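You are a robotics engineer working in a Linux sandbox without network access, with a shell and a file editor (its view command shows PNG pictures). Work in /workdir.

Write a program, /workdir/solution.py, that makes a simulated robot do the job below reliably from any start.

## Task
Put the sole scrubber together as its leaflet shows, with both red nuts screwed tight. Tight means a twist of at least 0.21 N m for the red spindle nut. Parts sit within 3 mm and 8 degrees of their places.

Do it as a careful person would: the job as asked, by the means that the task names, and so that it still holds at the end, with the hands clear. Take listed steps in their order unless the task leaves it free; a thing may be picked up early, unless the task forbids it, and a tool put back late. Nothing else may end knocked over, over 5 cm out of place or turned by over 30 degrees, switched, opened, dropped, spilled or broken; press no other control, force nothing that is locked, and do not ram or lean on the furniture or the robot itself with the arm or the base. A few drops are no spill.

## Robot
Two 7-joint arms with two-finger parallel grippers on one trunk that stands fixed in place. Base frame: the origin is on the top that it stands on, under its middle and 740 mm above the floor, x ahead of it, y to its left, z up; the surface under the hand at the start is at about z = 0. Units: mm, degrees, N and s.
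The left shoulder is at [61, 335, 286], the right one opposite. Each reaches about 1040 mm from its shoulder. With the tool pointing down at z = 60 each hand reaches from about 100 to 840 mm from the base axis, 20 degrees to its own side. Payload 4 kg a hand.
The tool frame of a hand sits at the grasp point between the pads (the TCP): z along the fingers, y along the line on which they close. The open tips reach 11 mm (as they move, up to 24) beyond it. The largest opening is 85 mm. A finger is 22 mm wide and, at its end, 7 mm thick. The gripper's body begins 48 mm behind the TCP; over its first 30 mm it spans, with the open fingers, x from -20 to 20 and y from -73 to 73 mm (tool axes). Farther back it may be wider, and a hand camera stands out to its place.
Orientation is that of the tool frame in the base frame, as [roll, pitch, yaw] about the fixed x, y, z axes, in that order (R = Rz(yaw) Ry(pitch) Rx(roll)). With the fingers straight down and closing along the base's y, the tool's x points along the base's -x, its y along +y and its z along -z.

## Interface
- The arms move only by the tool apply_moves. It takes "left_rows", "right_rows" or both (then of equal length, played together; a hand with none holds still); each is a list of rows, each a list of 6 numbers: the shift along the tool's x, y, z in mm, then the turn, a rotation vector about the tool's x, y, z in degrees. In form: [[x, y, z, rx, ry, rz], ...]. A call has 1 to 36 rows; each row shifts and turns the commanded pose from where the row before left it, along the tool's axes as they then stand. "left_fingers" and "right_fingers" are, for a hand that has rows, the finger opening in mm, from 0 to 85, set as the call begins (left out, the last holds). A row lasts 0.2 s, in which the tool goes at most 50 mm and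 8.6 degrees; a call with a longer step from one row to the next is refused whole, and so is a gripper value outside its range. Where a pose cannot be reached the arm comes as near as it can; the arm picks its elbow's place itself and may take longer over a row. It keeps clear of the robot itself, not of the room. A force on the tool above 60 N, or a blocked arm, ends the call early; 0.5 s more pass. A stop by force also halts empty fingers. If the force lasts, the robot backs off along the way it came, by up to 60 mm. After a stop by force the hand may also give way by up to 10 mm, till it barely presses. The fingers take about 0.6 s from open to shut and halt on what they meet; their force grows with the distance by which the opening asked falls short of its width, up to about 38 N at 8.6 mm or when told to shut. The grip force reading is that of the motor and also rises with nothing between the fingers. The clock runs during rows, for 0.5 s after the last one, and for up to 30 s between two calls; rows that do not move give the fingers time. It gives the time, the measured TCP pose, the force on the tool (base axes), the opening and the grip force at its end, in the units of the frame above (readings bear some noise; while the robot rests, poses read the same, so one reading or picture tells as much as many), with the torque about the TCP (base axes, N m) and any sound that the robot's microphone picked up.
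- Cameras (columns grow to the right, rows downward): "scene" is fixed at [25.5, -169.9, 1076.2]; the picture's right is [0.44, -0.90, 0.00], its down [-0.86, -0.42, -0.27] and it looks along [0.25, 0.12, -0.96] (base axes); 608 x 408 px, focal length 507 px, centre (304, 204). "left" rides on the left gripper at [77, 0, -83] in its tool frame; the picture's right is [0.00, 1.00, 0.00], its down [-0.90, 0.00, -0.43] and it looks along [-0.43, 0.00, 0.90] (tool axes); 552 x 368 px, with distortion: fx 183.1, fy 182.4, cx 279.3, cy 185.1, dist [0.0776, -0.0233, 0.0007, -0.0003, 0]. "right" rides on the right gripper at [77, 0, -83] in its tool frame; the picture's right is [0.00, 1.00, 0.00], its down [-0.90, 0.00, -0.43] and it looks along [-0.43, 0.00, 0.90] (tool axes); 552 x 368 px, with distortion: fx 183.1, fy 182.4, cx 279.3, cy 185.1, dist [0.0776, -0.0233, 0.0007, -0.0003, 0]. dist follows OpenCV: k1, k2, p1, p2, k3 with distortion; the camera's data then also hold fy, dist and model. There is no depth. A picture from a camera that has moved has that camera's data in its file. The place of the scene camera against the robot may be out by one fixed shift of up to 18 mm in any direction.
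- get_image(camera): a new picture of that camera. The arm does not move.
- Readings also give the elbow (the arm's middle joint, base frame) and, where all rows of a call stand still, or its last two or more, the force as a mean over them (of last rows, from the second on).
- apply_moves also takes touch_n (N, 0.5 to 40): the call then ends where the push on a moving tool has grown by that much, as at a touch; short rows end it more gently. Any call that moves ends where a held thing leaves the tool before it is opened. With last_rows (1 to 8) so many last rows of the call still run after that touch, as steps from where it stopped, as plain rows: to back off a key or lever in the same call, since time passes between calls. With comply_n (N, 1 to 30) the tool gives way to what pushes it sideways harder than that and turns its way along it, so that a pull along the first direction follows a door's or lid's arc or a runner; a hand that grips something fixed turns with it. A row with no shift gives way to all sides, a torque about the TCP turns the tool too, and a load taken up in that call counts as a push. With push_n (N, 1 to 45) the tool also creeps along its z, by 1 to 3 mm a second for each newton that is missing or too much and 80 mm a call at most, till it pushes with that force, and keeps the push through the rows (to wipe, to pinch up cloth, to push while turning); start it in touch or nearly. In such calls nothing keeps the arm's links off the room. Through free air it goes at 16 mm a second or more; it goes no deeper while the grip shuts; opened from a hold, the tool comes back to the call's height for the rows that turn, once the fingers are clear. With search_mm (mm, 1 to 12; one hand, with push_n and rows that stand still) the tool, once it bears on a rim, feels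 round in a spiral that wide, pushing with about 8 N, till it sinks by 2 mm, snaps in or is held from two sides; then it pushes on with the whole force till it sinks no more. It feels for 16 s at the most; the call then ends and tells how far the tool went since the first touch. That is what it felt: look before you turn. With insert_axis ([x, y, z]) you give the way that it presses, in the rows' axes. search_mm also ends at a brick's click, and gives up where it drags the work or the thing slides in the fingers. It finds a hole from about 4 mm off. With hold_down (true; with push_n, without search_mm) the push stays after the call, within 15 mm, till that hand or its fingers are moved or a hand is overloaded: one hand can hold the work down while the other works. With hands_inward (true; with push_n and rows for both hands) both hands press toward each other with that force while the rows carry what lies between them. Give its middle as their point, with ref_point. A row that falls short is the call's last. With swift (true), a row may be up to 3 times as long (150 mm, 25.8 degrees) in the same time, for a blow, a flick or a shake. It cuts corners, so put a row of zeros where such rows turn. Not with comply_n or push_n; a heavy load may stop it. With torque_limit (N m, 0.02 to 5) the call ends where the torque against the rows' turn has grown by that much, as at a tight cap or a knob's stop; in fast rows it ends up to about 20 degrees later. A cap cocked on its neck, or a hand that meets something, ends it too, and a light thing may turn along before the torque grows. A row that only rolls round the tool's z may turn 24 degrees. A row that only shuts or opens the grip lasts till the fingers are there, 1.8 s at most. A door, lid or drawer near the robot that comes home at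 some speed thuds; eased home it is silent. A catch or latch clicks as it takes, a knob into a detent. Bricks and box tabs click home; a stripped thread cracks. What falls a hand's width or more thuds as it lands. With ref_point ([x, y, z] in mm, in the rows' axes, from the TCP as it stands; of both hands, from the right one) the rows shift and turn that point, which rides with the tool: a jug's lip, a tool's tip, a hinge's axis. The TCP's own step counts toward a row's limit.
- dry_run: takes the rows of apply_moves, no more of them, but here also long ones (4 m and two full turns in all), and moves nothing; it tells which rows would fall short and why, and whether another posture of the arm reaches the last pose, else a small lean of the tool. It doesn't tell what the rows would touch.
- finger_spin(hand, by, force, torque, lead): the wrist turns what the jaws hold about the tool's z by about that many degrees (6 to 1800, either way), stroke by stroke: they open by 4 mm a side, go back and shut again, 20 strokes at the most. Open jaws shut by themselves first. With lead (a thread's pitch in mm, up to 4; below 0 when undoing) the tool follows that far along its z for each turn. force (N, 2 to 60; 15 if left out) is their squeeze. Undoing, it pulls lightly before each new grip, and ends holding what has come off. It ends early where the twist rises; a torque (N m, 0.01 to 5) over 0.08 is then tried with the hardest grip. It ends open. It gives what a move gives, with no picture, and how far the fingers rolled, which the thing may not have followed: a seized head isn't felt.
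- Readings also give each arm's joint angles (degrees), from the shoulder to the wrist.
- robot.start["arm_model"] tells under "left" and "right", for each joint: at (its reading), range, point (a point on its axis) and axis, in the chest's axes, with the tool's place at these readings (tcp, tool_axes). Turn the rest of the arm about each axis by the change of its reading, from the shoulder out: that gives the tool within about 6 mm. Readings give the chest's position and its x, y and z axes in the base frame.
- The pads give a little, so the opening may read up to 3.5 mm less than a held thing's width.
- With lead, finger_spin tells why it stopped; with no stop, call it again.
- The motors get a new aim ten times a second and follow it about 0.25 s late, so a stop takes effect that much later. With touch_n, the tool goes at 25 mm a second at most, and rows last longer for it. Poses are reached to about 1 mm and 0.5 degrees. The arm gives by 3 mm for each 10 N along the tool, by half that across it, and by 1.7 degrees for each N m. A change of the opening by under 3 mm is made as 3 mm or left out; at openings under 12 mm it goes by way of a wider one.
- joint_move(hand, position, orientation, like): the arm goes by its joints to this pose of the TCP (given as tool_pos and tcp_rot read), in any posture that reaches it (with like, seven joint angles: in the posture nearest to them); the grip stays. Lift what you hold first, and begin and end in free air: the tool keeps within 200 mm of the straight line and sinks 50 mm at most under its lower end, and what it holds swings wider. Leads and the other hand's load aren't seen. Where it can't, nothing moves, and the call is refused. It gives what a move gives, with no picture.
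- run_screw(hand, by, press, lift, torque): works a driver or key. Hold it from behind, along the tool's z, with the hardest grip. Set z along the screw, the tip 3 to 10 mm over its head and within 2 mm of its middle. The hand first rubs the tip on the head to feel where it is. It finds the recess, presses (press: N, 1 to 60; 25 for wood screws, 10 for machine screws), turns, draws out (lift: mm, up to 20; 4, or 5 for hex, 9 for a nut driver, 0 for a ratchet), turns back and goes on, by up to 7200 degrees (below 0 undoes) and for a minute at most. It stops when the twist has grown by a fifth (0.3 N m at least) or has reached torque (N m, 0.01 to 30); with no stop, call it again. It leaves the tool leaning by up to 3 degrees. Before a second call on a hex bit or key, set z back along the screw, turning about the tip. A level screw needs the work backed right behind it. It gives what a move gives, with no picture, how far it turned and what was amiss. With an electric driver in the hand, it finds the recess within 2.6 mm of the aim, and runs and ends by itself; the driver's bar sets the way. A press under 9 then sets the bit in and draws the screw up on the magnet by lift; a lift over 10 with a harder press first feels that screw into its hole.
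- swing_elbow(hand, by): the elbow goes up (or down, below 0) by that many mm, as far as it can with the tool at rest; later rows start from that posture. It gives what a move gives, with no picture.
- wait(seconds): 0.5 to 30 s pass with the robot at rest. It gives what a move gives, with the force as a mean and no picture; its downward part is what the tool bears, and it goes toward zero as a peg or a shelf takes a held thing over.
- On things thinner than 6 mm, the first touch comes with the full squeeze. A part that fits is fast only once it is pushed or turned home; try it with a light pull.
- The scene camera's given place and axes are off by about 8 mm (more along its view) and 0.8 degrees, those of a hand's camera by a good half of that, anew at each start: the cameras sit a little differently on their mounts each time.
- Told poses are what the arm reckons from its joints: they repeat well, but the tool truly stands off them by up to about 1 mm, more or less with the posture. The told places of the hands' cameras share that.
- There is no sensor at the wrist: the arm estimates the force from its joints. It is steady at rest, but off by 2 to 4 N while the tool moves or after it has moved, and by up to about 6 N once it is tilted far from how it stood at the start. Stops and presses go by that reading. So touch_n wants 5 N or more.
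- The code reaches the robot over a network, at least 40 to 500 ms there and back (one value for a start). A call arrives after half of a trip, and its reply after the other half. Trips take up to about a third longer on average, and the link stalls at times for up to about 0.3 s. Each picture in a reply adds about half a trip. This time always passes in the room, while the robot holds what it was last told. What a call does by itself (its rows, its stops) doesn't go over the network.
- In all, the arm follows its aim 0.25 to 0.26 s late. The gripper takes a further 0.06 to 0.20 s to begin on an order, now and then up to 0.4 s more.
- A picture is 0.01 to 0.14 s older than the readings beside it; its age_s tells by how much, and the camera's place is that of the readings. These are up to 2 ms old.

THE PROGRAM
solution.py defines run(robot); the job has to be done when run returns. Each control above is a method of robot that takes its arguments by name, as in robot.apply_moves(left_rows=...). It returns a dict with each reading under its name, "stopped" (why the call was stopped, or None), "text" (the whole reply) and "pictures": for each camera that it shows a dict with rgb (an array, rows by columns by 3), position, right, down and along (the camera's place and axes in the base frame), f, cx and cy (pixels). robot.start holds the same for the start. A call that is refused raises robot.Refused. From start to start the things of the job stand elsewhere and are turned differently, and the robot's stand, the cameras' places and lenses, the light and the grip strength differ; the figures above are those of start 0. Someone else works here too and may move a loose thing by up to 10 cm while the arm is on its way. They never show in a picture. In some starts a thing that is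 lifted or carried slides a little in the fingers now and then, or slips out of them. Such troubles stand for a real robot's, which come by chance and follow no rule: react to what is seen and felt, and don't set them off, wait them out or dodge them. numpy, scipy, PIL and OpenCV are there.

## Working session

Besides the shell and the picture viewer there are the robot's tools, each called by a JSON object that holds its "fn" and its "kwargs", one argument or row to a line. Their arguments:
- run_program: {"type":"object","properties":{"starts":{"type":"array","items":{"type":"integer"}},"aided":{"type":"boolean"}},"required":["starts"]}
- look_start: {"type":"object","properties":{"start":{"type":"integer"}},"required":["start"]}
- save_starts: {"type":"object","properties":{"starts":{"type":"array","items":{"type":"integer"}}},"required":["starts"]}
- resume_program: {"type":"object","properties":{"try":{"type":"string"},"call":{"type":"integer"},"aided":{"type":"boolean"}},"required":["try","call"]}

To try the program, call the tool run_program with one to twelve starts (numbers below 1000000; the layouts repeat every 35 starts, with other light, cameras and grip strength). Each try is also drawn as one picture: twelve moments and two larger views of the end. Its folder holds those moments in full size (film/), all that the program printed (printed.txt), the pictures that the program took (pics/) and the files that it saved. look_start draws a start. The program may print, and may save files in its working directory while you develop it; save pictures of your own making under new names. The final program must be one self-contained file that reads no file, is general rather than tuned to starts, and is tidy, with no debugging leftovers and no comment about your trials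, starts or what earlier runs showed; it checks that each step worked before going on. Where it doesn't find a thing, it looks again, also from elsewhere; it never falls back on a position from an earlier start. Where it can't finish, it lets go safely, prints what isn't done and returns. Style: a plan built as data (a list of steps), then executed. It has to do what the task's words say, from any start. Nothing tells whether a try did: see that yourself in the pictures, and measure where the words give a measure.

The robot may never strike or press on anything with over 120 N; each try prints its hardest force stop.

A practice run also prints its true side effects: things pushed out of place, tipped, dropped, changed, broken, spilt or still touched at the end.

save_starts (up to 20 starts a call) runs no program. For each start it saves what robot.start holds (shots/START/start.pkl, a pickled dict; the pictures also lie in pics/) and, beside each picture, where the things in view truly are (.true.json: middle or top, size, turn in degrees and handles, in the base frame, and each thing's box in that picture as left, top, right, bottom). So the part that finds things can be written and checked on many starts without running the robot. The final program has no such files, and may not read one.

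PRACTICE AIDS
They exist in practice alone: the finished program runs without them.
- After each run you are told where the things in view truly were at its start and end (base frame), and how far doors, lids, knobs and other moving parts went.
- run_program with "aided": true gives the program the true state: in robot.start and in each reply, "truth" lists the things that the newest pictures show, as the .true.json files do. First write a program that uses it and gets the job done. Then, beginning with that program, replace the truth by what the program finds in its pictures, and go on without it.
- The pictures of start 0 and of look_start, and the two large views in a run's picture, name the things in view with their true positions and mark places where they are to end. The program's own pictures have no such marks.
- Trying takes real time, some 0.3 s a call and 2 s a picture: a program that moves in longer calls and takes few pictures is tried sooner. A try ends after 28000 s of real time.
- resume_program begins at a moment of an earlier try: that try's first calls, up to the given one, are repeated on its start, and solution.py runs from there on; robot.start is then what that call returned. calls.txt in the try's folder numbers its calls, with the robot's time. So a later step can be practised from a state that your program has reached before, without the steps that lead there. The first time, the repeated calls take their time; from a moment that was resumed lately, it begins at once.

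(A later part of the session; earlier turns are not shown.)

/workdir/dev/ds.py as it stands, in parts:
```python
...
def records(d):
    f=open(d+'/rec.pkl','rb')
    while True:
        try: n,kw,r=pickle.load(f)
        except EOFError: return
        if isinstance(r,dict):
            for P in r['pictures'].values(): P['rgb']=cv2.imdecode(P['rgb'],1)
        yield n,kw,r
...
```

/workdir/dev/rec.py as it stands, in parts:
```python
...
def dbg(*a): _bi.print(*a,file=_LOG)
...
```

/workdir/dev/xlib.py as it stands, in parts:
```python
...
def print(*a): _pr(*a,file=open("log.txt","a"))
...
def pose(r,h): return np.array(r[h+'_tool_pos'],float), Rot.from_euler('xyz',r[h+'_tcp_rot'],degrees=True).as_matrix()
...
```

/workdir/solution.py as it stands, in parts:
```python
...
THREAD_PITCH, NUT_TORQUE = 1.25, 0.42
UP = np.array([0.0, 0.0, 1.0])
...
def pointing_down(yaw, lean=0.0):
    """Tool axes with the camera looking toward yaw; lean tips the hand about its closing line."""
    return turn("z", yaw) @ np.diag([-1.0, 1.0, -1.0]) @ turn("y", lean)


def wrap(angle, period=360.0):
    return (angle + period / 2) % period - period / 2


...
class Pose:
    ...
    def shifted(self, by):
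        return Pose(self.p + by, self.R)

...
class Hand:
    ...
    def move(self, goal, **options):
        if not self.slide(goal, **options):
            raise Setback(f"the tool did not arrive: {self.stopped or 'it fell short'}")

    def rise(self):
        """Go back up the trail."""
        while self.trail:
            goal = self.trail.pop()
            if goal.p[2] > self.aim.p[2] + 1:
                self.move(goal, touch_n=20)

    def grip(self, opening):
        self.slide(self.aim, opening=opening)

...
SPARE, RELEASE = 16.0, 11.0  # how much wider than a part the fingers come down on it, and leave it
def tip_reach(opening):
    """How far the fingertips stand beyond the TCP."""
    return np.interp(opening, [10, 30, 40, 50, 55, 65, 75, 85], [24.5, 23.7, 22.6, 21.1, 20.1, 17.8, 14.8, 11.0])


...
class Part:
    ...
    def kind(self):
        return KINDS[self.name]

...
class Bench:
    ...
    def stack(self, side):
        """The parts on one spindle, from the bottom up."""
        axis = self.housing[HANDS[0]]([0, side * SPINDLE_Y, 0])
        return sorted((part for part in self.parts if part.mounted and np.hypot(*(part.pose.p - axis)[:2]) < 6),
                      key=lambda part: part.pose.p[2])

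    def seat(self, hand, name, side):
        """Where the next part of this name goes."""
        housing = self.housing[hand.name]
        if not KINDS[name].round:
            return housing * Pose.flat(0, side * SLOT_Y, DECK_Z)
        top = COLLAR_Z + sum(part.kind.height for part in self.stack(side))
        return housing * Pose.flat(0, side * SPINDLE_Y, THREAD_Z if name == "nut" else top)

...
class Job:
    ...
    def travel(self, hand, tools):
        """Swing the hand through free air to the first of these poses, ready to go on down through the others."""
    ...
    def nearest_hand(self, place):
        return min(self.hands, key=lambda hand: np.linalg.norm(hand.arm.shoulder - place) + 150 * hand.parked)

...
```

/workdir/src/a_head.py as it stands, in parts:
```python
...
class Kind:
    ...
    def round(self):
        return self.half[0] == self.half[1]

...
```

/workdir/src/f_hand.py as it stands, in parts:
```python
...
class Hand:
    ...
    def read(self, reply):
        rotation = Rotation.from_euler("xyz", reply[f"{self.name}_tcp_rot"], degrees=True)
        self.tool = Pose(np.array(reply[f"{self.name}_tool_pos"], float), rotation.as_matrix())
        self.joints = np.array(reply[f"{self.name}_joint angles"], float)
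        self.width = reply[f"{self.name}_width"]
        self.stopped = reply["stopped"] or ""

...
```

```bash
cd /workdir; python dev/calls.py 021_start5 140 258 brush | cut -c1-260 | grep -v "^[0-9]* image right \[\]" | sed -n '1,22p;70,125p'; grep -n "pick" runs/021_start5/log.txt
```

```text
140 image right [('black brush ring', [182.0, 241.0, 9.0], -170.0, 0), ('blue brush ring', [484.0, 227.0, 9.0], -71.0, 0), ('white brush ring', [596.0, 267.0, 9.0], 70.0, 0), ('black brush ring', [424.0, -215.0, 9.0], 10.0, 0), ('blue brush ring', [508.0, -404
141 t=353.3 joint r   p [ 550.4 -138.3  566.3] r [132. -16.  97.] w 85.3 g 0.0 F [-0.5  0.  -0.5] q [28. -3.  6. 82.  0. 51. 68.]  [('black brush ring', [182.0, 241.0, 9.0], -170.0, 0), ('blue brush ring', [484.0, 227.0, 9.0], -71.0, 0), ('white brush ring', [
142 t=356.8 joint r   p [ 450.  -330.1 1025.7] r [80.  0. 90.] w 85.3 g 0.0 F [-2.5 -0.9  0.8] q [  3. -10.   2.  40.   1.  50.  90.]  [('black brush ring', [182.0, 241.0, 9.0], -170.0, 0), ('blue brush ring', [484.0, 227.0, 9.0], -71.0, 0), ('white brush ring
143 t=358.3 joint l   p [590.8 167.6 802.6] r [-110.    8. -108.] w 85.3 g 0.1 F [-0.1 -0.8 -4.5] q [12.  4. -8. 46.  4. 60. 95.]  [('black brush ring', [182.0, 241.0, 9.0], -170.0, 0), ('blue brush ring', [484.0, 227.0, 9.0], -71.0, 0), ('white brush ring', [
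144 t=360.2 joint l   p [572.2  -9.6 560.6] r [-141.   12. -133.] w 85.3 g 0.1 F [ 0.7 -0.5 -2.5] q [ 36.  16.  -1.  54.   6.  70. 101.]  [('black brush ring', [182.0, 241.0, 9.0], -170.0, 0), ('blue brush ring', [484.0, 227.0, 9.0], -71.0, 0), ('white brush r
145 t=362.5 joint l   p [ 265.9 -103.5  195. ] r [159.   0. 175.] w 85.3 g 0.2 F [0.8 0.5 0.2] q [ 69.  43.  -2.  68.  10.  89. 112.]  [('black brush ring', [182.0, 241.0, 9.0], -170.0, 0), ('blue brush ring', [484.0, 227.0, 9.0], -71.0, 0), ('white brush ring
146 dry_run every row is in reach
147 image left [('black brush ring', [182.0, 241.0, 9.0], -170.0, 0), ('blue brush ring', [484.0, 227.0, 9.0], -71.0, 0), ('white brush ring', [596.0, 267.0, 9.0], 70.0, 0), ('black brush ring', [424.0, -215.0, 9.0], 10.0, 0), ('blue brush ring', [508.0, -404.
148 t=367.0 apply l 3 {'touch_n': 12, 'left_fingers': 61.0} p [ 266.  -103.9  120.4] r [159.   0. 175.] w 61.2 g 0.1 F [0.4 1.5 0.8]   [('black brush ring', [182.0, 241.0, 9.0], -170.0, 0), ('blue brush ring', [484.0, 227.0, 9.0], -71.0, 0), ('white brush ring
149 t=368.7 apply l 1 {'touch_n': 12, 'left_fingers': 61.0} p [ 266.3 -104.3   95.1] r [159.   0. 175.] w 61.2 g 0.1 F [ 0.9  1.2 -0.9]   [('black brush ring', [182.0, 241.0, 9.0], -170.0, 0), ('blue brush ring', [484.0, 227.0, 9.0], -71.0, 0), ('white brush r
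150 image left [('black brush ring', [182.0, 241.0, 9.0], -170.0, 0), ('blue brush ring', [484.0, 227.0, 9.0], -71.0, 0), ('white brush ring', [596.0, 267.0, 9.0], 70.0, 0), ('black brush ring', [424.0, -215.0, 9.0], 10.0, 0), ('blue brush ring', [508.0, -404.
151 t=372.2 apply l 11 {'touch_n': 8} p [ 262.7 -105.5   44.9] r [159.   0. 178.] w 61.2 g 0.1 F [ 1.4  0.5 -1.8]   [('black brush ring', [182.0, 241.0, 9.0], -170.0, 0), ('blue brush ring', [484.0, 227.0, 9.0], -71.0, 0), ('white brush ring', [596.0, 267.0, 9
152 t=374.2 apply l 1 {'left_fingers': 0.0} p [ 264.2 -109.3   55.4] r [159.   0. 178.] w 0.0 g 25.7 F [ 0.5  1.3 -0.3]  stopped in row 1 (left hand): the held thing left the tool; the comman [('black brush ring', [182.0, 241.0, 9.0], -170.0, 0), ('blue brush 
153 t=375.6 apply l 1 {'left_fingers': 61.0} p [ 264.1 -109.2   55.5] r [159.   0. 178.] w 61.6 g 0.1 F [ 0.3  1.4 -0.1]   [('black brush ring', [182.0, 241.0, 9.0], -170.0, 0), ('blue brush ring', [484.0, 227.0, 9.0], -71.0, 0), ('white brush ring', [596.0, 2
154 t=377.9 apply l 2 {'touch_n': 20} p [ 265.8 -103.9   95. ] r [159.  -0. 175.] w 61.6 g 0.1 F [-0.3  1.  -1.1]   [('black brush ring', [182.0, 241.0, 9.0], -170.0, 0), ('blue brush ring', [484.0, 227.0, 9.0], -71.0, 0), ('white brush ring', [596.0, 267.0, 9
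155 t=379.5 apply l 1 {'touch_n': 20} p [ 266.1 -103.3  120.6] r [159.  -0. 175.] w 61.6 g 0.0 F [ 0.7  0.8 -1.7]   [('black brush ring', [182.0, 241.0, 9.0], -170.0, 0), ('blue brush ring', [484.0, 227.0, 9.0], -71.0, 0), ('white brush ring', [596.0, 267.0, 9
156 t=383.1 apply l 3 {'touch_n': 20} p [ 265.4 -103.9  195.1] r [159.  -0. 175.] w 61.6 g 0.0 F [ 0.7 -0.6 -2.7]   [('black brush ring', [182.0, 241.0, 9.0], -170.0, 0), ('blue brush ring', [484.0, 227.0, 9.0], -71.0, 0), ('white brush ring', [596.0, 267.0, 9
157 t=384.5 apply l 1 {'left_fingers': 85.0} p [ 265.4 -103.9  194.7] r [159.  -0. 175.] w 85.3 g 0.0 F [ 0.7 -0.6 -2.7]   [('black brush ring', [182.0, 241.0, 9.0], -170.0, 0), ('blue brush ring', [484.0, 227.0, 9.0], -71.0, 0), ('white brush ring', [596.0, 2
158 t=386.7 joint l   p [292.1 -93.9 200.2] r [-180.    0. -180.] w 85.3 g 0.1 F [ 0.   1.2 -0.8] q [ 59.  29.  -4.  88.   2.  63. 117.]  [('black brush ring', [182.0, 241.0, 9.0], -170.0, 0), ('blue brush ring', [484.0, 227.0, 9.0], -71.0, 0), ('white brush r
159 image left [('black brush ring', [182.0, 241.0, 9.0], -170.0, 0), ('blue brush ring', [484.0, 227.0, 9.0], -71.0, 0), ('white brush ring', [596.0, 267.0, 9.0], 70.0, 0), ('black brush ring', [424.0, -215.0, 9.0], 10.0, 0), ('blue brush ring', [508.0, -404.
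160 t=392.3 joint l   p [262.  -63.3 200.3] r [180.  -0. -90.] w 85.3 g 0.1 F [ 1.7  0.4 -0.1] q [62. 24. -0. 97. -0. 59. 28.]  [('black brush ring', [182.0, 241.0, 9.0], -170.0, 0), ('blue brush ring', [484.0, 227.0, 9.0], -71.0, 0), ('white brush ring', [596
161 image left [('black brush ring', [182.0, 241.0, 9.0], -170.0, 0), ('blue brush ring', [484.0, 227.0, 9.0], -71.0, 0), ('white brush ring', [596.0, 267.0, 9.0], 70.0, 0), ('black brush ring', [424.0, -215.0, 9.0], 10.0, 0), ('blue brush ring', [508.0, -404.
209 t=551.0 joint l   p [265.4 -75.5 193.8] r [160.   0. 175.] w 85.3 g 0.1 F [-0.6  0.2 -1.5] q [ 67.  39.  -4.  76.  11.  84. 112.]  [('black brush ring', [182.0, 241.0, 9.0], -170.0, 0), ('blue brush ring', [484.0, 227.0, 9.0], -71.0, 0), ('white brush ring
210 dry_run every row is in reach
211 image left [('black brush ring', [182.0, 241.0, 9.0], -170.0, 0), ('blue brush ring', [484.0, 227.0, 9.0], -71.0, 0), ('white brush ring', [596.0, 267.0, 9.0], 70.0, 0), ('black brush ring', [424.0, -215.0, 9.0], 10.0, 0), ('blue brush ring', [508.0, -404.
212 t=555.7 apply l 3 {'touch_n': 12, 'left_fingers': 61.0} p [265.3 -75.7 118.6] r [160.  -0. 175.] w 61.2 g 0.0 F [ 0.1  0.4 -1.5]   [('black brush ring', [182.0, 241.0, 9.0], -170.0, 0), ('blue brush ring', [484.0, 227.0, 9.0], -71.0, 0), ('white brush ring
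213 t=557.4 apply l 1 {'touch_n': 12, 'left_fingers': 61.0} p [264.9 -75.3  92.9] r [160.  -0. 175.] w 61.2 g 0.0 F [ 0.6  0.2 -0.3]   [('black brush ring', [182.0, 241.0, 9.0], -170.0, 0), ('blue brush ring', [484.0, 227.0, 9.0], -71.0, 0), ('white brush ring
214 image left [('black brush ring', [182.0, 241.0, 9.0], -170.0, 0), ('blue brush ring', [484.0, 227.0, 9.0], -71.0, 0), ('white brush ring', [596.0, 267.0, 9.0], 70.0, 0), ('black brush ring', [424.0, -215.0, 9.0], 10.0, 0), ('blue brush ring', [508.0, -404.
215 t=560.9 apply l 11 {'touch_n': 8} p [260.8 -76.3  43.1] r [160.   0. 178.] w 61.2 g 0.0 F [0.3 0.2 1. ]   [('black brush ring', [182.0, 241.0, 9.0], -170.0, 0), ('blue brush ring', [484.0, 227.0, 9.0], -71.0, 0), ('white brush ring', [596.0, 267.0, 9.0], 7
216 t=562.5 apply l 1 {'left_fingers': 0.0} p [262.  -80.5  54.3] r [160.   0. 178.] w 0.0 g 24.7 F [-0.4 -0.4 19.6]   [('black brush ring', [182.0, 241.0, 9.0], -170.0, 0), ('blue brush ring', [484.0, 227.0, 9.0], -71.0, 0), ('white brush ring', [596.0, 267.0
217 t=564.8 apply l 1 {'left_fingers': 61.0} p [261.6 -80.3  55.2] r [160.   0. 178.] w 61.2 g 0.1 F [ 0.9  0.1 -1.9]   [('black brush ring', [182.0, 241.0, 9.0], -170.0, 0), ('blue brush ring', [484.0, 227.0, 9.0], -71.0, 0), ('white brush ring', [596.0, 267.
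218 t=567.0 apply l 2 {'touch_n': 20} p [264.  -72.5  83.6] r [160.  -0. 175.] w 61.2 g 0.0 F [ 0.2  0.4 -2.1]   [('black brush ring', [182.0, 241.0, 9.0], -170.0, 0), ('blue brush ring', [484.0, 227.0, 9.0], -71.0, 0), ('white brush ring', [596.0, 267.0, 9.0]
219 t=569.0 apply l 2 {'touch_n': 20} p [265.7 -75.7 118.2] r [160.  -0. 174.] w 61.2 g 0.1 F [ 1.   1.3 -1.6]   [('black brush ring', [182.0, 241.0, 9.0], -170.0, 0), ('blue brush ring', [484.0, 227.0, 9.0], -71.0, 0), ('white brush ring', [596.0, 267.0, 9.0]
220 t=572.7 apply l 3 {'touch_n': 20} p [265.9 -75.4 193.1] r [160.  -0. 174.] w 61.2 g 0.1 F [ 1.4  1.8 -1.1]   [('black brush ring', [182.0, 241.0, 9.0], -170.0, 0), ('blue brush ring', [484.0, 227.0, 9.0], -71.0, 0), ('white brush ring', [596.0, 267.0, 9.0]
221 t=574.1 apply l 1 {'left_fingers': 85.0} p [266.  -75.3 193. ] r [160.  -0. 175.] w 85.3 g 0.0 F [ 1.4  1.8 -1.1]   [('black brush ring', [182.0, 241.0, 9.0], -170.0, 0), ('blue brush ring', [484.0, 227.0, 9.0], -71.0, 0), ('white brush ring', [596.0, 267.
222 t=576.1 joint l   p [292.1 -64.8 199.5] r [-180.    0.  180.] w 85.3 g 0.0 F [-0.1  0.3 -0.2] q [ 60.  26.   1.  94.  -0.  60. 121.]  [('black brush ring', [182.0, 241.0, 9.0], -170.0, 0), ('blue brush ring', [484.0, 227.0, 9.0], -71.0, 0), ('white brush r
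223 image left [('black brush ring', [182.0, 241.0, 9.0], -170.0, 0), ('blue brush ring', [484.0, 227.0, 9.0], -71.0, 0), ('white brush ring', [596.0, 267.0, 9.0], 70.0, 0), ('black brush ring', [424.0, -215.0, 9.0], 10.0, 0), ('blue brush ring', [508.0, -404.
224 t=581.7 joint l   p [262.4 -35.  200.2] r [-180.   -0.  -90.] w 85.3 g 0.1 F [ 1.1  0.7 -1. ] q [ 62.  21.   2. 101.  -1.  58.  30.]  [('black brush ring', [182.0, 241.0, 9.0], -170.0, 0), ('blue brush ring', [484.0, 227.0, 9.0], -71.0, 0), ('white brush r
225 image left [('black brush ring', [182.0, 241.0, 9.0], -170.0, 0), ('blue brush ring', [484.0, 227.0, 9.0], -71.0, 0), ('white brush ring', [596.0, 267.0, 9.0], 70.0, 0), ('black brush ring', [424.0, -215.0, 9.0], 10.0, 0), ('blue brush ring', [508.0, -404.
226 t=587.6 joint l   p [232.6 -64.8 199.6] r [180.   0.  -0.] w 85.3 g 0.1 F [ 0.6  0.3 -0.9] q [ 66.  23.   0.  99.  -0.  58. -66.]  [('black brush ring', [182.0, 241.0, 9.0], -170.0, 0), ('blue brush ring', [484.0, 227.0, 9.0], -71.0, 0), ('white brush ring
227 image left [('black brush ring', [182.0, 241.0, 9.0], -170.0, 0), ('blue brush ring', [484.0, 227.0, 9.0], -71.0, 0), ('white brush ring', [596.0, 267.0, 9.0], 70.0, 0), ('black brush ring', [424.0, -215.0, 9.0], 10.0, 0), ('blue brush ring', [508.0, -404.
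228 t=593.0 joint l   p [263.  -94.7 200.1] r [180.  -0.  90.] w 85.3 g 0.2 F [-0.6  0.2 -1.3] q [  66.   28.    2.   91.   -1.   62. -154.]  [('black brush ring', [182.0, 241.0, 9.0], -170.0, 0), ('blue brush ring', [484.0, 227.0, 9.0], -71.0, 0), ('white bru
229 image left [('black brush ring', [182.0, 241.0, 9.0], -170.0, 0), ('blue brush ring', [484.0, 227.0, 9.0], -71.0, 0), ('white brush ring', [596.0, 267.0, 9.0], 70.0, 0), ('black brush ring', [424.0, -215.0, 9.0], 10.0, 0), ('blue brush ring', [508.0, -404.
230 t=596.0 apply l 1 {'left_fingers': 85.0} p [263.  -94.6 199.9] r [180.  -0.  90.] w 85.3 g 0.0 F [-0.7  0.2 -1.3]   [('black brush ring', [182.0, 241.0, 9.0], -170.0, 0), ('blue brush ring', [484.0, 227.0, 9.0], -71.0, 0), ('white brush ring', [596.0, 267.
231 t=603.8 joint l   p [281.  -73.6 200.6] r [-180.    0.  -45.] w 85.3 g 0.2 F [-1.3 -0.6 -0.9] q [ 60.  26.  -1.  93.   1.  61. -17.]  [('black brush ring', [182.0, 241.0, 9.0], -170.0, 0), ('blue brush ring', [484.0, 227.0, 9.0], -71.0, 0), ('white brush r
232 t=611.5 joint l   p [295.1 -51.8 199.9] r [-180.    0. -180.] w 85.3 g 0.1 F [-0.1  0.4 -0.6] q [ 59.  25.   1.  96.  -0.  60. 122.]  [('black brush ring', [182.0, 241.0, 9.0], -170.0, 0), ('blue brush ring', [484.0, 227.0, 9.0], -71.0, 0), ('white brush r
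233 image left [('black brush ring', [182.0, 241.0, 9.0], -170.0, 0), ('blue brush ring', [484.0, 227.0, 9.0], -71.0, 0), ('white brush ring', [596.0, 267.0, 9.0], 70.0, 0), ('black brush ring', [424.0, -215.0, 9.0], 10.0, 0), ('blue brush ring', [508.0, -404.
234 t=617.1 joint l   p [264.8 -21.4 200.2] r [-180.    0.  -90.] w 85.3 g 0.0 F [ 1.6 -0.1 -1.6] q [ 61.  20.   2. 103.  -1.  57.  31.]  [('black brush ring', [182.0, 241.0, 9.0], -170.0, 0), ('blue brush ring', [484.0, 227.0, 9.0], -71.0, 0), ('white brush r
235 image left [('black brush ring', [182.0, 241.0, 9.0], -170.0, 0), ('blue brush ring', [484.0, 227.0, 9.0], -71.0, 0), ('white brush ring', [596.0, 267.0, 9.0], 70.0, 0), ('black brush ring', [424.0, -215.0, 9.0], 10.0, 0), ('blue brush ring', [508.0, -404.
236 t=623.0 joint l   p [235.2 -51.8 199.9] r [180.   0.   0.] w 85.3 g 0.0 F [-0.1  0.5  0.1] q [ 66.  21.   1. 101.  -0.  58. -65.]  [('black brush ring', [182.0, 241.0, 9.0], -170.0, 0), ('blue brush ring', [484.0, 227.0, 9.0], -71.0, 0), ('white brush ring
237 image left [('black brush ring', [182.0, 241.0, 9.0], -170.0, 0), ('blue brush ring', [484.0, 227.0, 9.0], -71.0, 0), ('white brush ring', [596.0, 267.0, 9.0], 70.0, 0), ('black brush ring', [424.0, -215.0, 9.0], 10.0, 0), ('blue brush ring', [508.0, -404.
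238 t=628.5 joint l   p [265.5 -81.6 199.9] r [180.  -0.  90.] w 85.3 g 0.0 F [-0.5  0.5 -1. ] q [  65.   26.    2.   93.   -1.   61. -152.]  [('black brush ring', [182.0, 241.0, 9.0], -170.0, 0), ('blue brush ring', [484.0, 227.0, 9.0], -71.0, 0), ('white bru
239 image left [('black brush ring', [182.0, 241.0, 9.0], -170.0, 0), ('blue brush ring', [484.0, 227.0, 9.0], -71.0, 0), ('white brush ring', [596.0, 267.0, 9.0], 70.0, 0), ('black brush ring', [424.0, -215.0, 9.0], 10.0, 0), ('blue brush ring', [508.0, -404.
240 t=639.0 joint l   p [570.1  16.2 587.2] r [148. -41.  12.] w 85.3 g 0.1 F [-0.8 -1.  -3. ] q [ 31.   8.   0.  67.  -1.  55. -31.]  [('black brush ring', [182.0, 241.0, 9.0], -170.0, 0), ('blue brush ring', [484.0, 227.0, 9.0], -71.0, 0), ('white brush ring
241 t=642.9 joint l   p [580.  183.5 819. ] r [-119.  -58.  -81.] w 85.3 g 0.0 F [-1.1 -3.2 -4. ] q [19. -1.  4. 53. -0. 53. 30.]  [('black brush ring', [182.0, 241.0, 9.0], -170.0, 0), ('blue brush ring', [484.0, 227.0, 9.0], -71.0, 0), ('white brush ring', [
242 t=646.8 joint l   p [ 448.6  329.7 1026.7] r [-80.  -0. -90.] w 85.3 g 0.0 F [-1.7 -2.1 -5.7] q [  2. -10.   1.  40.   0.  50.  90.]  [('black brush ring', [182.0, 241.0, 9.0], -170.0, 0), ('blue brush ring', [484.0, 227.0, 9.0], -71.0, 0), ('white brush r
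243 t=651.0 joint r   p [ 566.9 -115.   557.2] r [157. -47.  60.] w 85.3 g 0.0 F [-0.7 -0.5  1.4] q [  9.   1.  -8.  81. -14.  49.  38.]  [('black brush ring', [182.0, 241.0, 9.0], -170.0, 0), ('blue brush ring', [484.0, 227.0, 9.0], -71.0, 0), ('white brush r
244 t=654.5 joint r   p [266.9 -61.5 194.7] r [-162.    9.    1.] w 85.3 g 0.0 F [-0.2  1.2  0.9] q [ 32.  11.  -2. 122. -28.  48. -15.]  [('black brush ring', [182.0, 241.0, 9.0], -170.0, 0), ('blue brush ring', [484.0, 227.0, 9.0], -71.0, 0), ('white brush r
245 dry_run every row is in reach
246 image right [('black brush ring', [182.0, 241.0, 9.0], -170.0, 0), ('blue brush ring', [484.0, 227.0, 9.0], -71.0, 0), ('white brush ring', [596.0, 267.0, 9.0], 70.0, 0), ('black brush ring', [424.0, -215.0, 9.0], 10.0, 0), ('blue brush ring', [508.0, -404
247 t=659.0 apply r 3 {'touch_n': 12, 'right_fingers': 61.0} p [266.9 -62.3 119.6] r [-162.    9.    0.] w 61.2 g 0.1 F [-0.2 -0.2  0.9]   [('black brush ring', [182.0, 241.0, 9.0], -170.0, 0), ('blue brush ring', [484.0, 227.0, 9.0], -71.0, 0), ('white brush 
248 t=660.6 apply r 1 {'touch_n': 12, 'right_fingers': 61.0} p [266.6 -61.9  95. ] r [-162.    9.    0.] w 61.2 g 0.1 F [-0.1  1.   0. ]   [('black brush ring', [182.0, 241.0, 9.0], -170.0, 0), ('blue brush ring', [484.0, 227.0, 9.0], -71.0, 0), ('white brush 
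249 image right [('black brush ring', [182.0, 241.0, 9.0], -170.0, 0), ('blue brush ring', [484.0, 227.0, 9.0], -71.0, 0), ('white brush ring', [596.0, 267.0, 9.0], 70.0, 0), ('black brush ring', [424.0, -215.0, 9.0], 10.0, 0), ('blue brush ring', [508.0, -404
250 t=667.0 apply r 30 {'touch_n': 8} p [269.6 -63.2  64.8] r [ 173.   26. -114.] w 61.2 g 0.1 F [ 0.7 -0.3  0.5]   [('black brush ring', [182.0, 241.0, 9.0], -170.0, 0), ('blue brush ring', [484.0, 227.0, 9.0], -71.0, 0), ('white brush ring', [596.0, 267.0, 9
251 t=668.5 apply r 19 {'touch_n': 20} p [261.4 -57.   69.2] r [179.  28. -92.] w 61.2 g 0.0 F [0.3 0.  0.4]  stopped in row 5 (right hand): the arm was blocked (upper arm on somet [('black brush ring', [182.0, 241.0, 9.0], -170.0, 0), ('blue brush ring', [484
252 t=669.8 apply r 15 {'touch_n': 20} p [252.3 -52.4  73.6] r [-178.   28.  -80.] w 61.2 g 0.1 F [-0.5 -0.2  0.1]  stopped in row 4 (right hand): the arm was blocked (upper arm on somet [('black brush ring', [182.0, 241.0, 9.0], -170.0, 0), ('blue brush ring'
253 t=671.2 apply r 13 {'touch_n': 20} p [242.9 -46.8  86.1] r [-176.   28.  -68.] w 61.2 g 0.1 F [ 1.5  0.4 -1.4]  stopped in row 3 (right hand): the arm was blocked (upper arm on somet [('black brush ring', [182.0, 241.0, 9.0], -170.0, 0), ('blue brush ring'
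254 t=674.1 joint r   p [253.1  49.5  48.9] r [-175.   27.  -70.] w 61.2 g 0.0 F [ 0.1 -0.7  0.4] q [ 17.  45. -44. 129. -71.  -8. -45.]  [('black brush ring', [182.0, 241.0, 9.0], -170.0, 0), ('blue brush ring', [484.0, 227.0, 9.0], -71.0, 0), ('white brush r
255 t=676.9 joint r   p [251.1  72.6 164.2] r [-176.   28.  -68.] w 61.2 g 0.2 F [0.2 0.3 0.3] q [ 48.  20.  -1. 121. -49.  30. -77.]  [('black brush ring', [182.0, 241.0, 9.0], -170.0, 0), ('blue brush ring', [484.0, 227.0, 9.0], -71.0, 0), ('white brush ring
256 t=681.9 joint r   p [571.9  -5.8 566.1] r [-148.  -52.    4.] w 61.2 g 0.1 F [-0.9  0.3  0.7] q [ 22.   5.  -2.  80. -25.  40.   7.]  [('black brush ring', [182.0, 241.0, 9.0], -170.0, 0), ('blue brush ring', [484.0, 227.0, 9.0], -71.0, 0), ('white brush r
257 t=684.9 joint r   p [ 584.5 -168.7  809.6] r [109. -51.  96.] w 61.2 g 0.1 F [-1.8  0.3  1.2] q [ 15.  -3.   3.  60. -12.  45.  48.]  [('black brush ring', [182.0, 241.0, 9.0], -170.0, 0), ('blue brush ring', [484.0, 227.0, 9.0], -71.0, 0), ('white brush r
258 t=687.9 joint r   p [ 448.2 -329.8 1026.2] r [80. -0. 90.] w 61.2 g 0.1 F [-3.7  0.6  2.2] q [  2. -10.   1.  40.   1.  50.  90.]  [('black brush ring', [182.0, 241.0, 9.0], -170.0, 0), ('blue brush ring', [484.0, 227.0, 9.0], -71.0, 0), ('white brush ring
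3:pick left [ 226. -175.    0.] yaw 120 lean 0 gap 15.5
7:pick right [297. 103.   0.] yaw 220 lean 0 gap 15.9
11:pick left [245. -47.   0.] yaw 90 lean 0 gap 57.1
12:!! #114 t=262.4 SETBACK in pick: the brush was not seen where it lay
18:pick left [266. -92.  12.] yaw 270 lean 0 gap 46.9
26:pick left [266. -76.   9.] yaw 180 lean 0 gap 45.1
34:pick left [267. -65.  11.] yaw 0 lean 0 gap 46.1
42:pick right [265. -51.  11.] yaw 90 lean -10 gap 36.7
43:!! #250 t=667.0 SETBACK in pick: the tool did not arrive: it fell short
```

```bash
cd /workdir; python - <<'E'
exec(open('dev/ds.py').read())
for s in (3,6,15,48,39,0):
    d=f'runs/021_start{s}'
    for i,(n,kw,r) in enumerate(records(d)):
        if n=='finger_spin' and (i<470 or s in(48,39) and i<530):
            h=kw['hand']; print(d[9:],i,h[0],r[h+'_tool_pos'],np.round(r[h+'_joint angles'])[[2,4,6]],[l[15:] for l in r['text'].split('\n') if 'rolled' in l][0],(r['stopped'] or '')[:60],[t['centre'][2] for t in r.get('truth',[]) if 'nut' in t['name'] and np.hypot(*(np.array(t['centre'])-r[h+'_tool_pos'])[:2])<9])
E
```

```text
start3 399 r [428.1, -100.6, 162.2] [  76.  -47. -175.]  940.0  [139.0]
start3 400 r [427.8, -100.7, 161.7] [  77.  -47. -175.]  720.0  [137.0]
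start3 401 r [427.0, -102.1, 161.6] [ 121.  -75. -175.]  600.0  [135.0]
start3 402 r [406.8, -86.2, 153.2] [ 92. -58. -10.]  0.0 the grip shut on nothing []
start3 403 r [406.8, -86.2, 153.2] [ 92. -58. -10.]  0.0 the grip shut on nothing []
start3 404 r [406.8, -86.2, 153.2] [ 92. -58. -10.]  0.0 the jaws are shut, and hold nothing []
start3 405 r [406.8, -86.2, 153.2] [ 92. -58. -10.]  0.0 the jaws are shut, and hold nothing []
start3 406 r [406.8, -86.2, 153.2] [ 92. -58. -10.]  0.0 the jaws are shut, and hold nothing []
start3 413 r [427.8, -101.4, 155.6] [  50.  -30. -126.]  318.0 the twist at the wrist rose to the torque asked for [135.0]
start3 414 r [427.8, -101.4, 155.3] [  50.  -30. -127.]  2.0 the twist at the wrist rose to the torque asked for [135.0]
start3 439 r [428.6, 58.9, 161.6] [  46.  -32. -175.]  920.0  [139.0]
start3 440 r [428.4, 59.1, 161.3] [  48.  -32. -176.]  900.0  [136.0]
start3 441 r [428.6, 58.4, 160.8] [  6.  -4. -47.]  372.0 the twist at the wrist rose to the torque asked for [135.0]
start3 442 r [428.9, 58.2, 160.7] [ 12.  -8. -66.]  21.0 the twist at the wrist rose to the torque asked for [135.0]
start3 448 r [428.2, 58.6, 161.2] [  3.  -2. -12.]  2.0 the twist at the wrist rose to the torque asked for [135.0]
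start3 449 r [429.3, 59.5, 165.5] [ -0.   0. -14.]  181.0 the grip shut on nothing [135.0]
start3 450 r [429.9, 58.3, 166.5] [  4.  -3. -30.]  10.0 it turns too hard, or the strokes slip, at about 0.04 N m [135.0]
start3 451 r [429.9, 58.3, 166.5] [  4.  -3. -30.]  0.0 the jaws are shut, and hold nothing [135.0]
start3 452 r [429.9, 58.3, 166.5] [  4.  -3. -30.]  0.0 the jaws are shut, and hold nothing [135.0]
start3 453 r [429.9, 58.3, 166.5] [  4.  -3. -30.]  0.0 the jaws are shut, and hold nothing [135.0]
start3 454 r [429.9, 58.3, 166.5] [  4.  -3. -30.]  0.0 the jaws are shut, and hold nothing [135.0]
start3 455 r [429.9, 58.3, 166.5] [  4.  -3. -30.]  0.0 the jaws are shut, and hold nothing [135.0]
start3 461 r [428.7, 58.0, 167.2] [-0.  0.  0.]  0.0 the jaws are shut, and hold nothing [135.0]
start3 462 r [428.7, 58.0, 167.2] [-0.  0.  0.]  0.0 the jaws are shut, and hold nothing [135.0]
start3 463 r [428.7, 58.0, 167.2] [-0.  0.  0.]  0.0 the jaws are shut, and hold nothing [135.0]
start3 464 r [428.7, 58.0, 167.2] [-0.  0.  0.]  0.0 the jaws are shut, and hold nothing [135.0]
start3 465 r [428.7, 58.0, 167.2] [-0.  0.  0.]  0.0 the jaws are shut, and hold nothing [135.0]
start3 466 r [428.7, 58.0, 167.2] [-0.  0.  0.]  0.0 the jaws are shut, and hold nothing [135.0]
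start3 467 r [428.7, 58.0, 167.2] [-0.  0.  0.]  0.0 the jaws are shut, and hold nothing [135.0]
start3 468 r [428.7, 58.0, 167.2] [-0.  0.  0.]  0.0 the jaws are shut, and hold nothing [135.0]
start6 402 r [427.8, -100.2, 160.1] [  76.  -47. -175.]  940.0  [139.0]
start6 403 r [427.8, -100.0, 158.7] [  76.  -47. -175.]  720.0  [137.0]
start6 404 r [427.8, -100.6, 156.7] [ 37. -21. -82.]  501.0 the twist at the wrist rose to the torque asked for [135.0]
start6 405 r [427.5, -99.6, 157.7] [ 29. -17. -77.]  169.0 the twist at the wrist rose to the torque asked for [135.0]
start6 430 r [428.5, 60.1, 160.4] [  46.  -32. -175.]  920.0  [139.0]
start6 431 r [428.0, 60.2, 158.4] [  47.  -33. -176.]  720.0  [137.0]
start6 432 r [427.7, 60.0, 156.0] [  5.  -4. -46.]  552.0 the twist at the wrist rose to the torque asked for [135.0]
start6 433 r [427.8, 59.9, 155.6] [ 20. -14. -98.]  400.0  [135.0]
start6 434 r [427.7, 60.6, 156.8] [  55.  -39. -176.]  631.0  [135.0]
start6 435 r [427.9, 60.2, 156.5] [ 10.  -6. -26.]  1.0 the twist at the wrist rose to the torque asked for [135.0]
start6 436 r [427.7, 60.4, 156.4] [ 22. -15. -88.]  229.0 it turns too hard, or the strokes slip, at about 0.37 N m [135.0]
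start6 437 r [427.8, 60.3, 156.3] [  28.  -19. -107.]  17.0 the twist at the wrist rose to the torque asked for [135.0]
start6 443 r [401.9, 65.4, 151.5] [ 74. -53.  -7.]  381.0 the grip shut on nothing []
start6 444 r [401.9, 65.4, 151.5] [ 74. -53.  -7.]  0.0 the jaws are shut, and hold nothing []
start6 445 r [401.9, 65.4, 151.5] [ 74. -53.  -7.]  0.0 the jaws are shut, and hold nothing []
start6 446 r [401.9, 65.5, 151.5] [ 74. -53.  -7.]  0.0 the jaws are shut, and hold nothing []
start6 447 r [401.9, 65.5, 151.5] [ 74. -53.  -7.]  0.0 the jaws are shut, and hold nothing []
start6 448 r [401.9, 65.5, 151.5] [ 74. -53.  -7.]  0.0 the jaws are shut, and hold nothing []
start6 449 r [401.9, 65.5, 151.5] [ 74. -53.  -7.]  0.0 the jaws are shut, and hold nothing []
start6 450 r [401.9, 65.5, 151.5] [ 74. -53.  -7.]  0.0 the jaws are shut, and hold nothing []
start6 456 r [427.8, 60.0, 151.6] [  8.  -6. -32.]  213.0 the twist at the wrist rose to the torque asked for [135.0]
start6 457 r [427.3, 60.0, 152.1] [  4.  -4. -32.]  174.0 the twist at the wrist rose to the torque asked for [135.0]
start15 377 r [427.4, -99.8, 158.7] [  74.  -46. -176.]  940.0  [139.0]
start15 378 r [427.2, -99.7, 156.1] [  74.  -46. -175.]  720.0  [137.0]
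start15 379 r [427.7, -99.5, 152.7] [  48.  -29. -117.]  502.0 the twist at the wrist rose to the torque asked for [135.0]
start15 380 r [427.9, -99.1, 152.3] [  48.  -29. -118.]  2.0 the twist at the wrist rose to the torque asked for [135.0]
start15 405 r [428.1, 60.2, 159.2] [  44.  -32. -175.]  920.0  [139.0]
start15 406 r [428.0, 60.4, 156.4] [  44.  -32. -176.]  720.0  [137.0]
start15 407 r [427.9, 60.1, 154.5] [  2.  -2. -40.]  553.0 the twist at the wrist rose to the torque asked for [135.0]
start15 408 r [427.5, 60.1, 155.9] [  37.  -26. -170.]  691.0  [135.0]
start15 409 r [427.3, 60.3, 156.2] [ 11.  -7. -82.]  246.0 it turns too hard, or the strokes slip, at about 0.38 N m [135.0]
start15 410 r [427.6, 60.5, 156.1] [ -2.   2. -37.]  117.0 the twist at the wrist rose to the torque asked for [135.0]
start15 411 r [427.7, 59.5, 156.7] [ 15. -10. -97.]  596.0 it turns too hard, or the strokes slip, at about 0.34 N m [135.0]
start15 412 r [427.5, 60.3, 156.3] [ -2.   2. -42.]  463.0 the twist at the wrist rose to the torque asked for [135.0]
start15 418 r [428.9, 59.7, 157.0] [ 10.  -8. -60.]  392.0 the twist at the wrist rose to the torque asked for [135.0]
start15 419 r [427.9, 60.0, 157.2] [  0.  -1. -34.]  147.0 the twist at the wrist rose to the torque asked for [135.0]
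start48 503 l [427.5, -50.9, 160.7] [-55.  42. 169.]  920.0  [139.0]
start48 504 l [427.6, -50.5, 158.7] [-57.  42. 168.]  720.0  [137.0]
start48 505 l [428.1, -51.1, 157.5] [-58.  43. 168.]  720.0  [135.0]
start48 506 l [427.7, -50.4, 158.1] [-44.  32. 117.]  289.0 the twist at the wrist rose to the torque asked for [135.0]
start48 507 l [427.2, -50.5, 159.7] [-42.  30. 110.]  534.0  [135.0]
start48 508 l [427.8, -50.4, 161.5] [-30.  20.  65.]  668.0  [135.0]
start48 509 l [428.3, -51.7, 167.5] [-27.  18.  55.]  405.0 the grip shut on nothing [135.0]
start48 510 l [428.2, -51.8, 167.5] [-27.  18.  55.]  0.0 the jaws are shut, and hold nothing [135.0]
start48 516 l [427.4, -51.0, 167.7] [-1.  1. -0.]  0.0 the jaws are shut, and hold nothing [135.0]
start48 517 l [427.3, -51.0, 167.7] [-1.  1. -0.]  0.0 the jaws are shut, and hold nothing [135.0]
start48 518 l [427.4, -51.0, 167.7] [-1.  1. -0.]  0.0 the jaws are shut, and hold nothing [135.0]
start48 519 l [427.3, -51.0, 167.7] [-1.  1. -0.]  0.0 the jaws are shut, and hold nothing [135.0]
start48 520 l [427.3, -51.0, 167.7] [-1.  1. -0.]  0.0 the jaws are shut, and hold nothing [135.0]
start48 521 l [427.3, -51.0, 167.7] [-1.  1. -0.]  0.0 the jaws are shut, and hold nothing [135.0]
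start48 522 l [427.3, -51.0, 167.7] [-1.  1. -0.]  0.0 the jaws are shut, and hold nothing [135.0]
start48 523 l [427.3, -51.0, 167.7] [-1.  1. -0.]  0.0 the jaws are shut, and hold nothing [135.0]
start48 529 l [427.9, -50.6, 168.1] [-1.  1. -1.]  0.0 the jaws are shut, and hold nothing [135.0]
start39 464 r [427.6, -100.7, 158.8] [  74.  -46. -175.]  940.0  [139.0]
start39 465 r [427.5, -100.6, 155.8] [  74.  -46. -175.]  720.0  [137.0]
start39 466 r [427.9, -100.2, 152.5] [  66.  -41. -155.]  507.0 the twist at the wrist rose to the torque asked for [135.0]
start39 467 r [427.2, -100.4, 153.1] [  71.  -44. -176.]  560.0  [135.0]
start39 468 r [427.9, -100.1, 152.2] [ 41. -25. -86.]  417.0  [135.0]
start39 469 r [427.4, -100.2, 151.9] [ 42. -25. -90.]  1.0 the twist at the wrist rose to the torque asked for [135.0]
start39 470 r [428.0, -101.2, 150.9] [ 32. -19. -77.]  112.0 the twist at the wrist rose to the torque asked for [135.0]
start39 500 l [428.2, 59.1, 159.9] [-63.  43. 172.]  930.0  [139.0]
start39 501 l [428.4, 59.5, 158.4] [-64.  44. 172.]  720.0  [137.0]
start39 502 l [427.9, 60.0, 156.5] [-26.  16.  45.]  552.0 the twist at the wrist rose to the torque asked for [135.0]
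start39 503 l [428.3, 59.5, 156.8] [-17.  10.  17.]  144.0 the twist at the wrist rose to the torque asked for [135.0]
start0 369 r [428.3, -100.4, 159.9] [  74.  -46. -175.]  940.0  [139.0]
start0 370 r [428.3, -100.5, 158.7] [  73.  -45. -175.]  720.0  [137.0]
start0 371 r [427.7, -100.6, 157.6] [  56.  -33. -129.]  502.0 the twist at the wrist rose to the torque asked for [135.0]
start0 372 r [428.2, -100.2, 157.3] [  57.  -34. -134.]  1.0 the twist at the wrist rose to the torque asked for [135.0]
start0 401 l [427.9, 60.3, 160.0] [-63.  43. 172.]  930.0  [139.0]
start0 402 l [428.1, 59.4, 158.3] [-65.  45. 170.]  720.0  [137.0]
start0 403 l [428.2, 60.2, 157.4] [-50.  33. 119.]  501.0 the twist at the wrist rose to the torque asked for [135.0]
start0 404 l [428.5, 60.0, 157.2] [-52.  35. 126.]  1.0 the twist at the wrist rose to the torque asked for [135.0]
```

```bash
cd /workdir; ls runs/021_start3/jobs | sort -n | tr '\n' ' '; grep -n "==" runs/021_start3/log.txt | tail -4; sed -n '390,400p' runs/021_start3/calls.txt | cut -c1-150;  python - <<'E'
exec(open('dev/ds.py').read())
for i,(n,kw,r) in enumerate(records('runs/021_start3')):
    if i in (398,401,402,413): print(i,n,r['text'],'\n')
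E
```

```text
0.pkl 64.pkl 84.pkl 104.pkl 122.pkl 133.pkl 169.pkl 195.pkl 218.pkl 241.pkl 265.pkl 284.pkl 307.pkl 331.pkl 349.pkl 375.pkl 394.pkl 407.pkl 415.pkl 434.pkl 443.pkl 456.pkl 469.pkl 482.pkl 495.pkl 508.pkl 521.pkl 534.pkl 536.pkl 161:== #482 t=1679.9 tighten nut 1
179:== #495 t=1706.8 tighten nut 1
197:== #508 t=1733.9 tighten nut 1
215:== #521 t=1761.3 tighten nut 1
390 965.1 s apply_moves
391 968.3 s apply_moves
392 969.5 s apply_moves
393 972.0 s apply_moves
394 972.3 s get_image
395 974.1 s joint_move
396 974.3 s dry_run
397 975.5 s apply_moves
398 978.3 s apply_moves
399 1043.9 s finger_spin
400 1103.7 s finger_spin
398 apply_moves clock: 978.3
left_tool_pos: [448.8, 329.9, 1026.3]
left_tcp_rot: [-80.1, -0.1, -89.9]
left_force: [-1.4, 1.4, -2.1]
left_ft_torque: [0.34, -0.46, 0.01]
left_width: 14.8
left_grasp_force: 0.0
left_joint angles: [2.9, -10.0, 1.5, 39.8, 1.9, 50.2, 89.2]
left_elbow: [-12.1, 339.0, 699.9]
right_tool_pos: [428.2, -101.7, 162.8]
right_tcp_rot: [180.0, 0.1, 31.9]
right_force: [-0.3, -1.0, 0.5]
right_ft_torque: [0.49, -0.07, -0.08]
right_width: 44.8
right_grasp_force: 0.0
right_joint angles: [30.0, 26.1, -2.2, 101.5, 1.2, 52.5, -0.9]
right_elbow: [222.8, -242.1, 664.0]
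right joints allow a turn about the tool's z of: [240.0, -240.0]
chest position: [0.1, -0.1, 285.8]
chest axes: [[1.0, 0.0, 0.0], [0.0, 1.0, 0.0], [0.0, 0.0, 1.0]] 

401 finger_spin clock: 1167.8
left_tool_pos: [448.8, 329.9, 1026.3]
left_tcp_rot: [-80.1, -0.1, -89.9]
left_force: [-1.4, 1.8, -1.9]
left_mean force: [-1.42, 1.81, -1.85]
left_ft_torque: [0.26, -0.45, -0.19]
left_width: 14.8
left_grasp_force: 0.0
left_joint angles: [3.0, -10.0, 1.5, 39.8, 2.0, 50.2, 89.2]
left_elbow: [-12.1, 339.0, 699.9]
right_tool_pos: [427.0, -102.1, 161.6]
right_tcp_rot: [179.8, 0.2, 148.3]
right_force: [-1.3, 0.0, -0.7]
right_mean force: [-0.98, 0.61, -0.59]
right_ft_torque: [0.31, -0.04, -0.04]
right_width: 43.7
right_grasp_force: 0.0
right_joint angles: [72.6, 83.2, 120.8, 103.8, -74.8, 117.6, -174.9]
right_elbow: [199.9, 64.8, 330.0]
chest position: [0.1, -0.1, 285.8]
chest axes: [[1.0, 0.0, 0.0], [0.0, 1.0, 0.0], [0.0, 0.0, 1.0]]
fingers rolled: 600.0
strokes: 6 

402 finger_spin clock: 1184.6
left_tool_pos: [448.8, 329.9, 1026.3]
left_tcp_rot: [-80.1, -0.1, -89.9]
left_force: [-1.9, 1.3, -2.0]
left_mean force: [-1.99, 1.35, -1.94]
left_ft_torque: [0.36, -0.33, -0.26]
left_width: 14.8
left_grasp_force: 0.1
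left_joint angles: [3.0, -10.0, 1.5, 39.8, 2.0, 50.2, 89.2]
left_elbow: [-12.1, 339.0, 699.9]
right_tool_pos: [406.8, -86.2, 153.2]
right_tcp_rot: [179.4, 1.2, -31.7]
right_force: [-3.0, -0.6, -0.5]
right_mean force: [-3.25, -0.05, -0.42]
right_ft_torque: [0.32, -0.19, 0.1]
right_width: 0.0
right_grasp_force: 16.0
right_joint angles: [81.9, 57.9, 91.6, 104.9, -58.1, 84.7, -10.1]
right_elbow: [123.0, 23.9, 504.0]
chest position: [0.1, -0.1, 285.8]
chest axes: [[1.0, 0.0, 0.0], [0.0, 1.0, 0.0], [0.0, 0.0, 1.0]]
fingers rolled: 0.0
strokes: 0
stopped: the grip shut on nothing 

413 finger_spin clock: 1263.0
left_tool_pos: [448.8, 329.9, 1026.3]
left_tcp_rot: [-80.1, -0.1, -89.9]
left_force: [-1.4, 0.7, -1.8]
left_mean force: [-1.37, 0.74, -1.74]
left_ft_torque: [0.42, -0.35, -0.06]
left_width: 14.8
left_grasp_force: 0.0
left_joint angles: [3.0, -10.0, 1.5, 39.8, 2.0, 50.2, 89.2]
left_elbow: [-12.1, 339.0, 699.9]
right_tool_pos: [427.8, -101.4, 155.6]
right_tcp_rot: [-179.9, 0.3, -123.0]
right_force: [-2.7, -0.1, -0.3]
right_mean force: [-2.77, -0.09, -0.3]
right_ft_torque: [0.23, -0.36, -0.07]
right_width: 44.5
right_grasp_force: 0.1
right_joint angles: [65.2, 32.8, 50.1, 103.8, -29.7, 57.2, -126.0]
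right_elbow: [164.0, -122.9, 637.0]
chest position: [0.1, -0.1, 285.8]
chest axes: [[1.0, 0.0, 0.0], [0.0, 1.0, 0.0], [0.0, 0.0, 1.0]]
fingers rolled: 318.0
strokes: 8
stopped: the twist at the wrist rose to the torque asked for 
```

```bash
cd /workdir; cat > dev/x_nut.py <<'E'
def _tq(hand,n=8):
    a=np.array([REC.wait(seconds=0.5)[hand.name+'_ft_torque'][2] for _ in range(n)]); return f'{a.mean():.3f}+-{a.std():.2f}'
def _roll(hand,by,step,**o):
    n=int(np.ceil(abs(by)/step)); y0=hand.tool.yaw
    r=REC.apply_moves(**{hand.name+'_rows':[[0,0,THREAD_PITCH*by/360/n*(by>0),0,0,by/n]]*n},**o); hand.read(r); hand.aim=hand.tool
    return r,-wrap(hand.tool.yaw-y0)
def _tighten(self,name,side):
    *stack, nut = self.bench.stack(side)
    hand = self.nearest_hand(nut.pose.p)
    axis, reach = self.bench.seat(hand, name, side).p, nut.kind.floor + tip_reach(nut.width)
    x, y, _ = axis - hand.arm.shoulder
    tool = Pose(np.append(axis[:2], nut.pose.p[2] + reach-1), pointing_down(np.degrees(np.arctan2(y, x)) + 180+75))
    self.travel(hand, [tool.shifted(UP * 50), tool])
    hand.grip(nut.width + SPARE)
    hand.move(tool, step=5, touch_n=8)
    tot=0
    for k in range(25):
        hand.grip(0); w=hand.width
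        r,by=_roll(hand,150,15,torque_limit=0.15); tot+=by
        dbg(k,'w',w,'by %.0f tot %.0f'%(by,tot),hand.tool.p,hand.joints.round(),r[hand.name+'_force'],r[hand.name+'_ft_torque'],REC.clock,[t['centre'][2] for t in REC.truth if 'nut' in t['name']],hand.stopped)
        if hand.stopped:
            dbg(' tq',_tq(hand))
            for j in range(6):
                r,by=_roll(hand,2,1); dbg('  slow %.1f'%by,_tq(hand),[t['yaw'] for t in r['truth'] if 'nut' in t['name']],hand.width,r[hand.name+'_grasp_force'])
            hand.grip(45); dbg(' open',_tq(hand,16))
            for lim in (0.2,0.3,0.4,0.6):
                hand.grip(0); r,by=_roll(hand,24,1.5,torque_limit=lim); dbg('  lim',lim,'%.1f'%by,hand.stopped[:60],_tq(hand),[t['yaw'] for t in r['truth'] if 'nut' in t['name']]); hand.grip(45); dbg('  open',_tq(hand))
            break
        hand.grip(45)
        tool=tool.shifted(UP*-THREAD_PITCH*by/360)
        hand.move(tool)
        dbg('   back',hand.tool.p,hand.joints.round(),REC.clock)
    hand.trail = [hand.aim.shifted(UP * 55)]
    hand.rise()
Job.tighten=_tighten
E
cat src/[a-h]_*.py dev/hooks.py dev/rec.py dev/x_nut.py > solution.py; echo '["021_start3/jobs/394.pkl"]' > dev/resume.json; echo 1 > dev/resume_steps.json
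```

```text
(no output)
```

{"fn": "resume_program", "kwargs": {
  "try": "021_start3",
  "call": 394,
  "aided": true
}}

```text
start 3: the program ran to its end; ended at 1202 s after 162 calls; force stops 0; side effects: none; picture: runs/022_start3/film.png
truly, at the start (base frame, mm): black brush ring middle [193.0, 122.0, 9.0], turned -175.0 degrees; blue brush ring middle [472.0, 205.0, 9.0], turned -176.0 degrees; white brush ring middle [475.0, 307.0, 9.0], turned 134.0 degrees; flange middle [272.0, -4.0, 5.0], turned -62.0 degrees; flange middle [383.0, 267.0, 5.0], turned -169.0 degrees; splash guard middle [271.0, 289.0, 31.0], turned 160.0 degrees; black brush ring middle [193.0, -370.0, 9.0], turned -159.0 degrees; blue brush ring middle [420.0, -365.0, 9.0], turned 15.0 degrees; white brush ring middle [244.0, -119.0, 9.0], turned 113.0 degrees; flange middle [174.0, -282.0, 5.0], turned 68.0 degrees; flange middle [485.0, -230.0, 5.0], turned 86.0 degrees; splash guard middle [269.0, -224.0, 31.0], turned 80.0 degrees; flat sole brush middle [177.0, 12.0, 16.0], turned 25.0 degrees; red spindle nut middle [310.0, 143.0, 7.0], turned 49.0 degrees; red spindle nut middle [395.0, -291.0, 7.0], turned -98.0 degrees; scrubber leaflet middle [623.0, -36.0, 133.0], turned -90.0 degrees
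truly, at the end (base frame, mm): black brush ring middle [428.0, 60.0, 74.0], turned 0.0 degrees; blue brush ring middle [428.0, -100.0, 92.0], turned -180.0 degrees; white brush ring middle [428.0, -100.0, 110.0], turned 89.0 degrees; flange middle [428.0, -100.0, 61.0], turned -90.0 degrees; flange middle [428.0, 60.0, 61.0], turned 90.0 degrees; splash guard middle [428.0, 115.0, 81.0], turned 90.0 degrees; black brush ring middle [428.0, -100.0, 74.0], turned -92.0 degrees; blue brush ring middle [428.0, 60.0, 92.0], turned 95.0 degrees; white brush ring middle [428.0, 60.0, 110.0], turned 180.0 degrees; flange middle [428.0, 60.0, 124.0], turned 0.0 degrees; flange middle [428.0, -100.0, 124.0], turned 0.0 degrees; splash guard middle [428.0, -155.0, 81.0], turned 90.0 degrees; flat sole brush middle [428.0, -20.0, 66.0], turned 90.0 degrees; red spindle nut middle [428.0, -100.0, 142.0], turned -173.0 degrees; red spindle nut middle [395.0, -291.0, 7.0], turned -98.0 degrees; scrubber leaflet middle [623.0, -36.0, 133.0], turned -90.0 degrees
```

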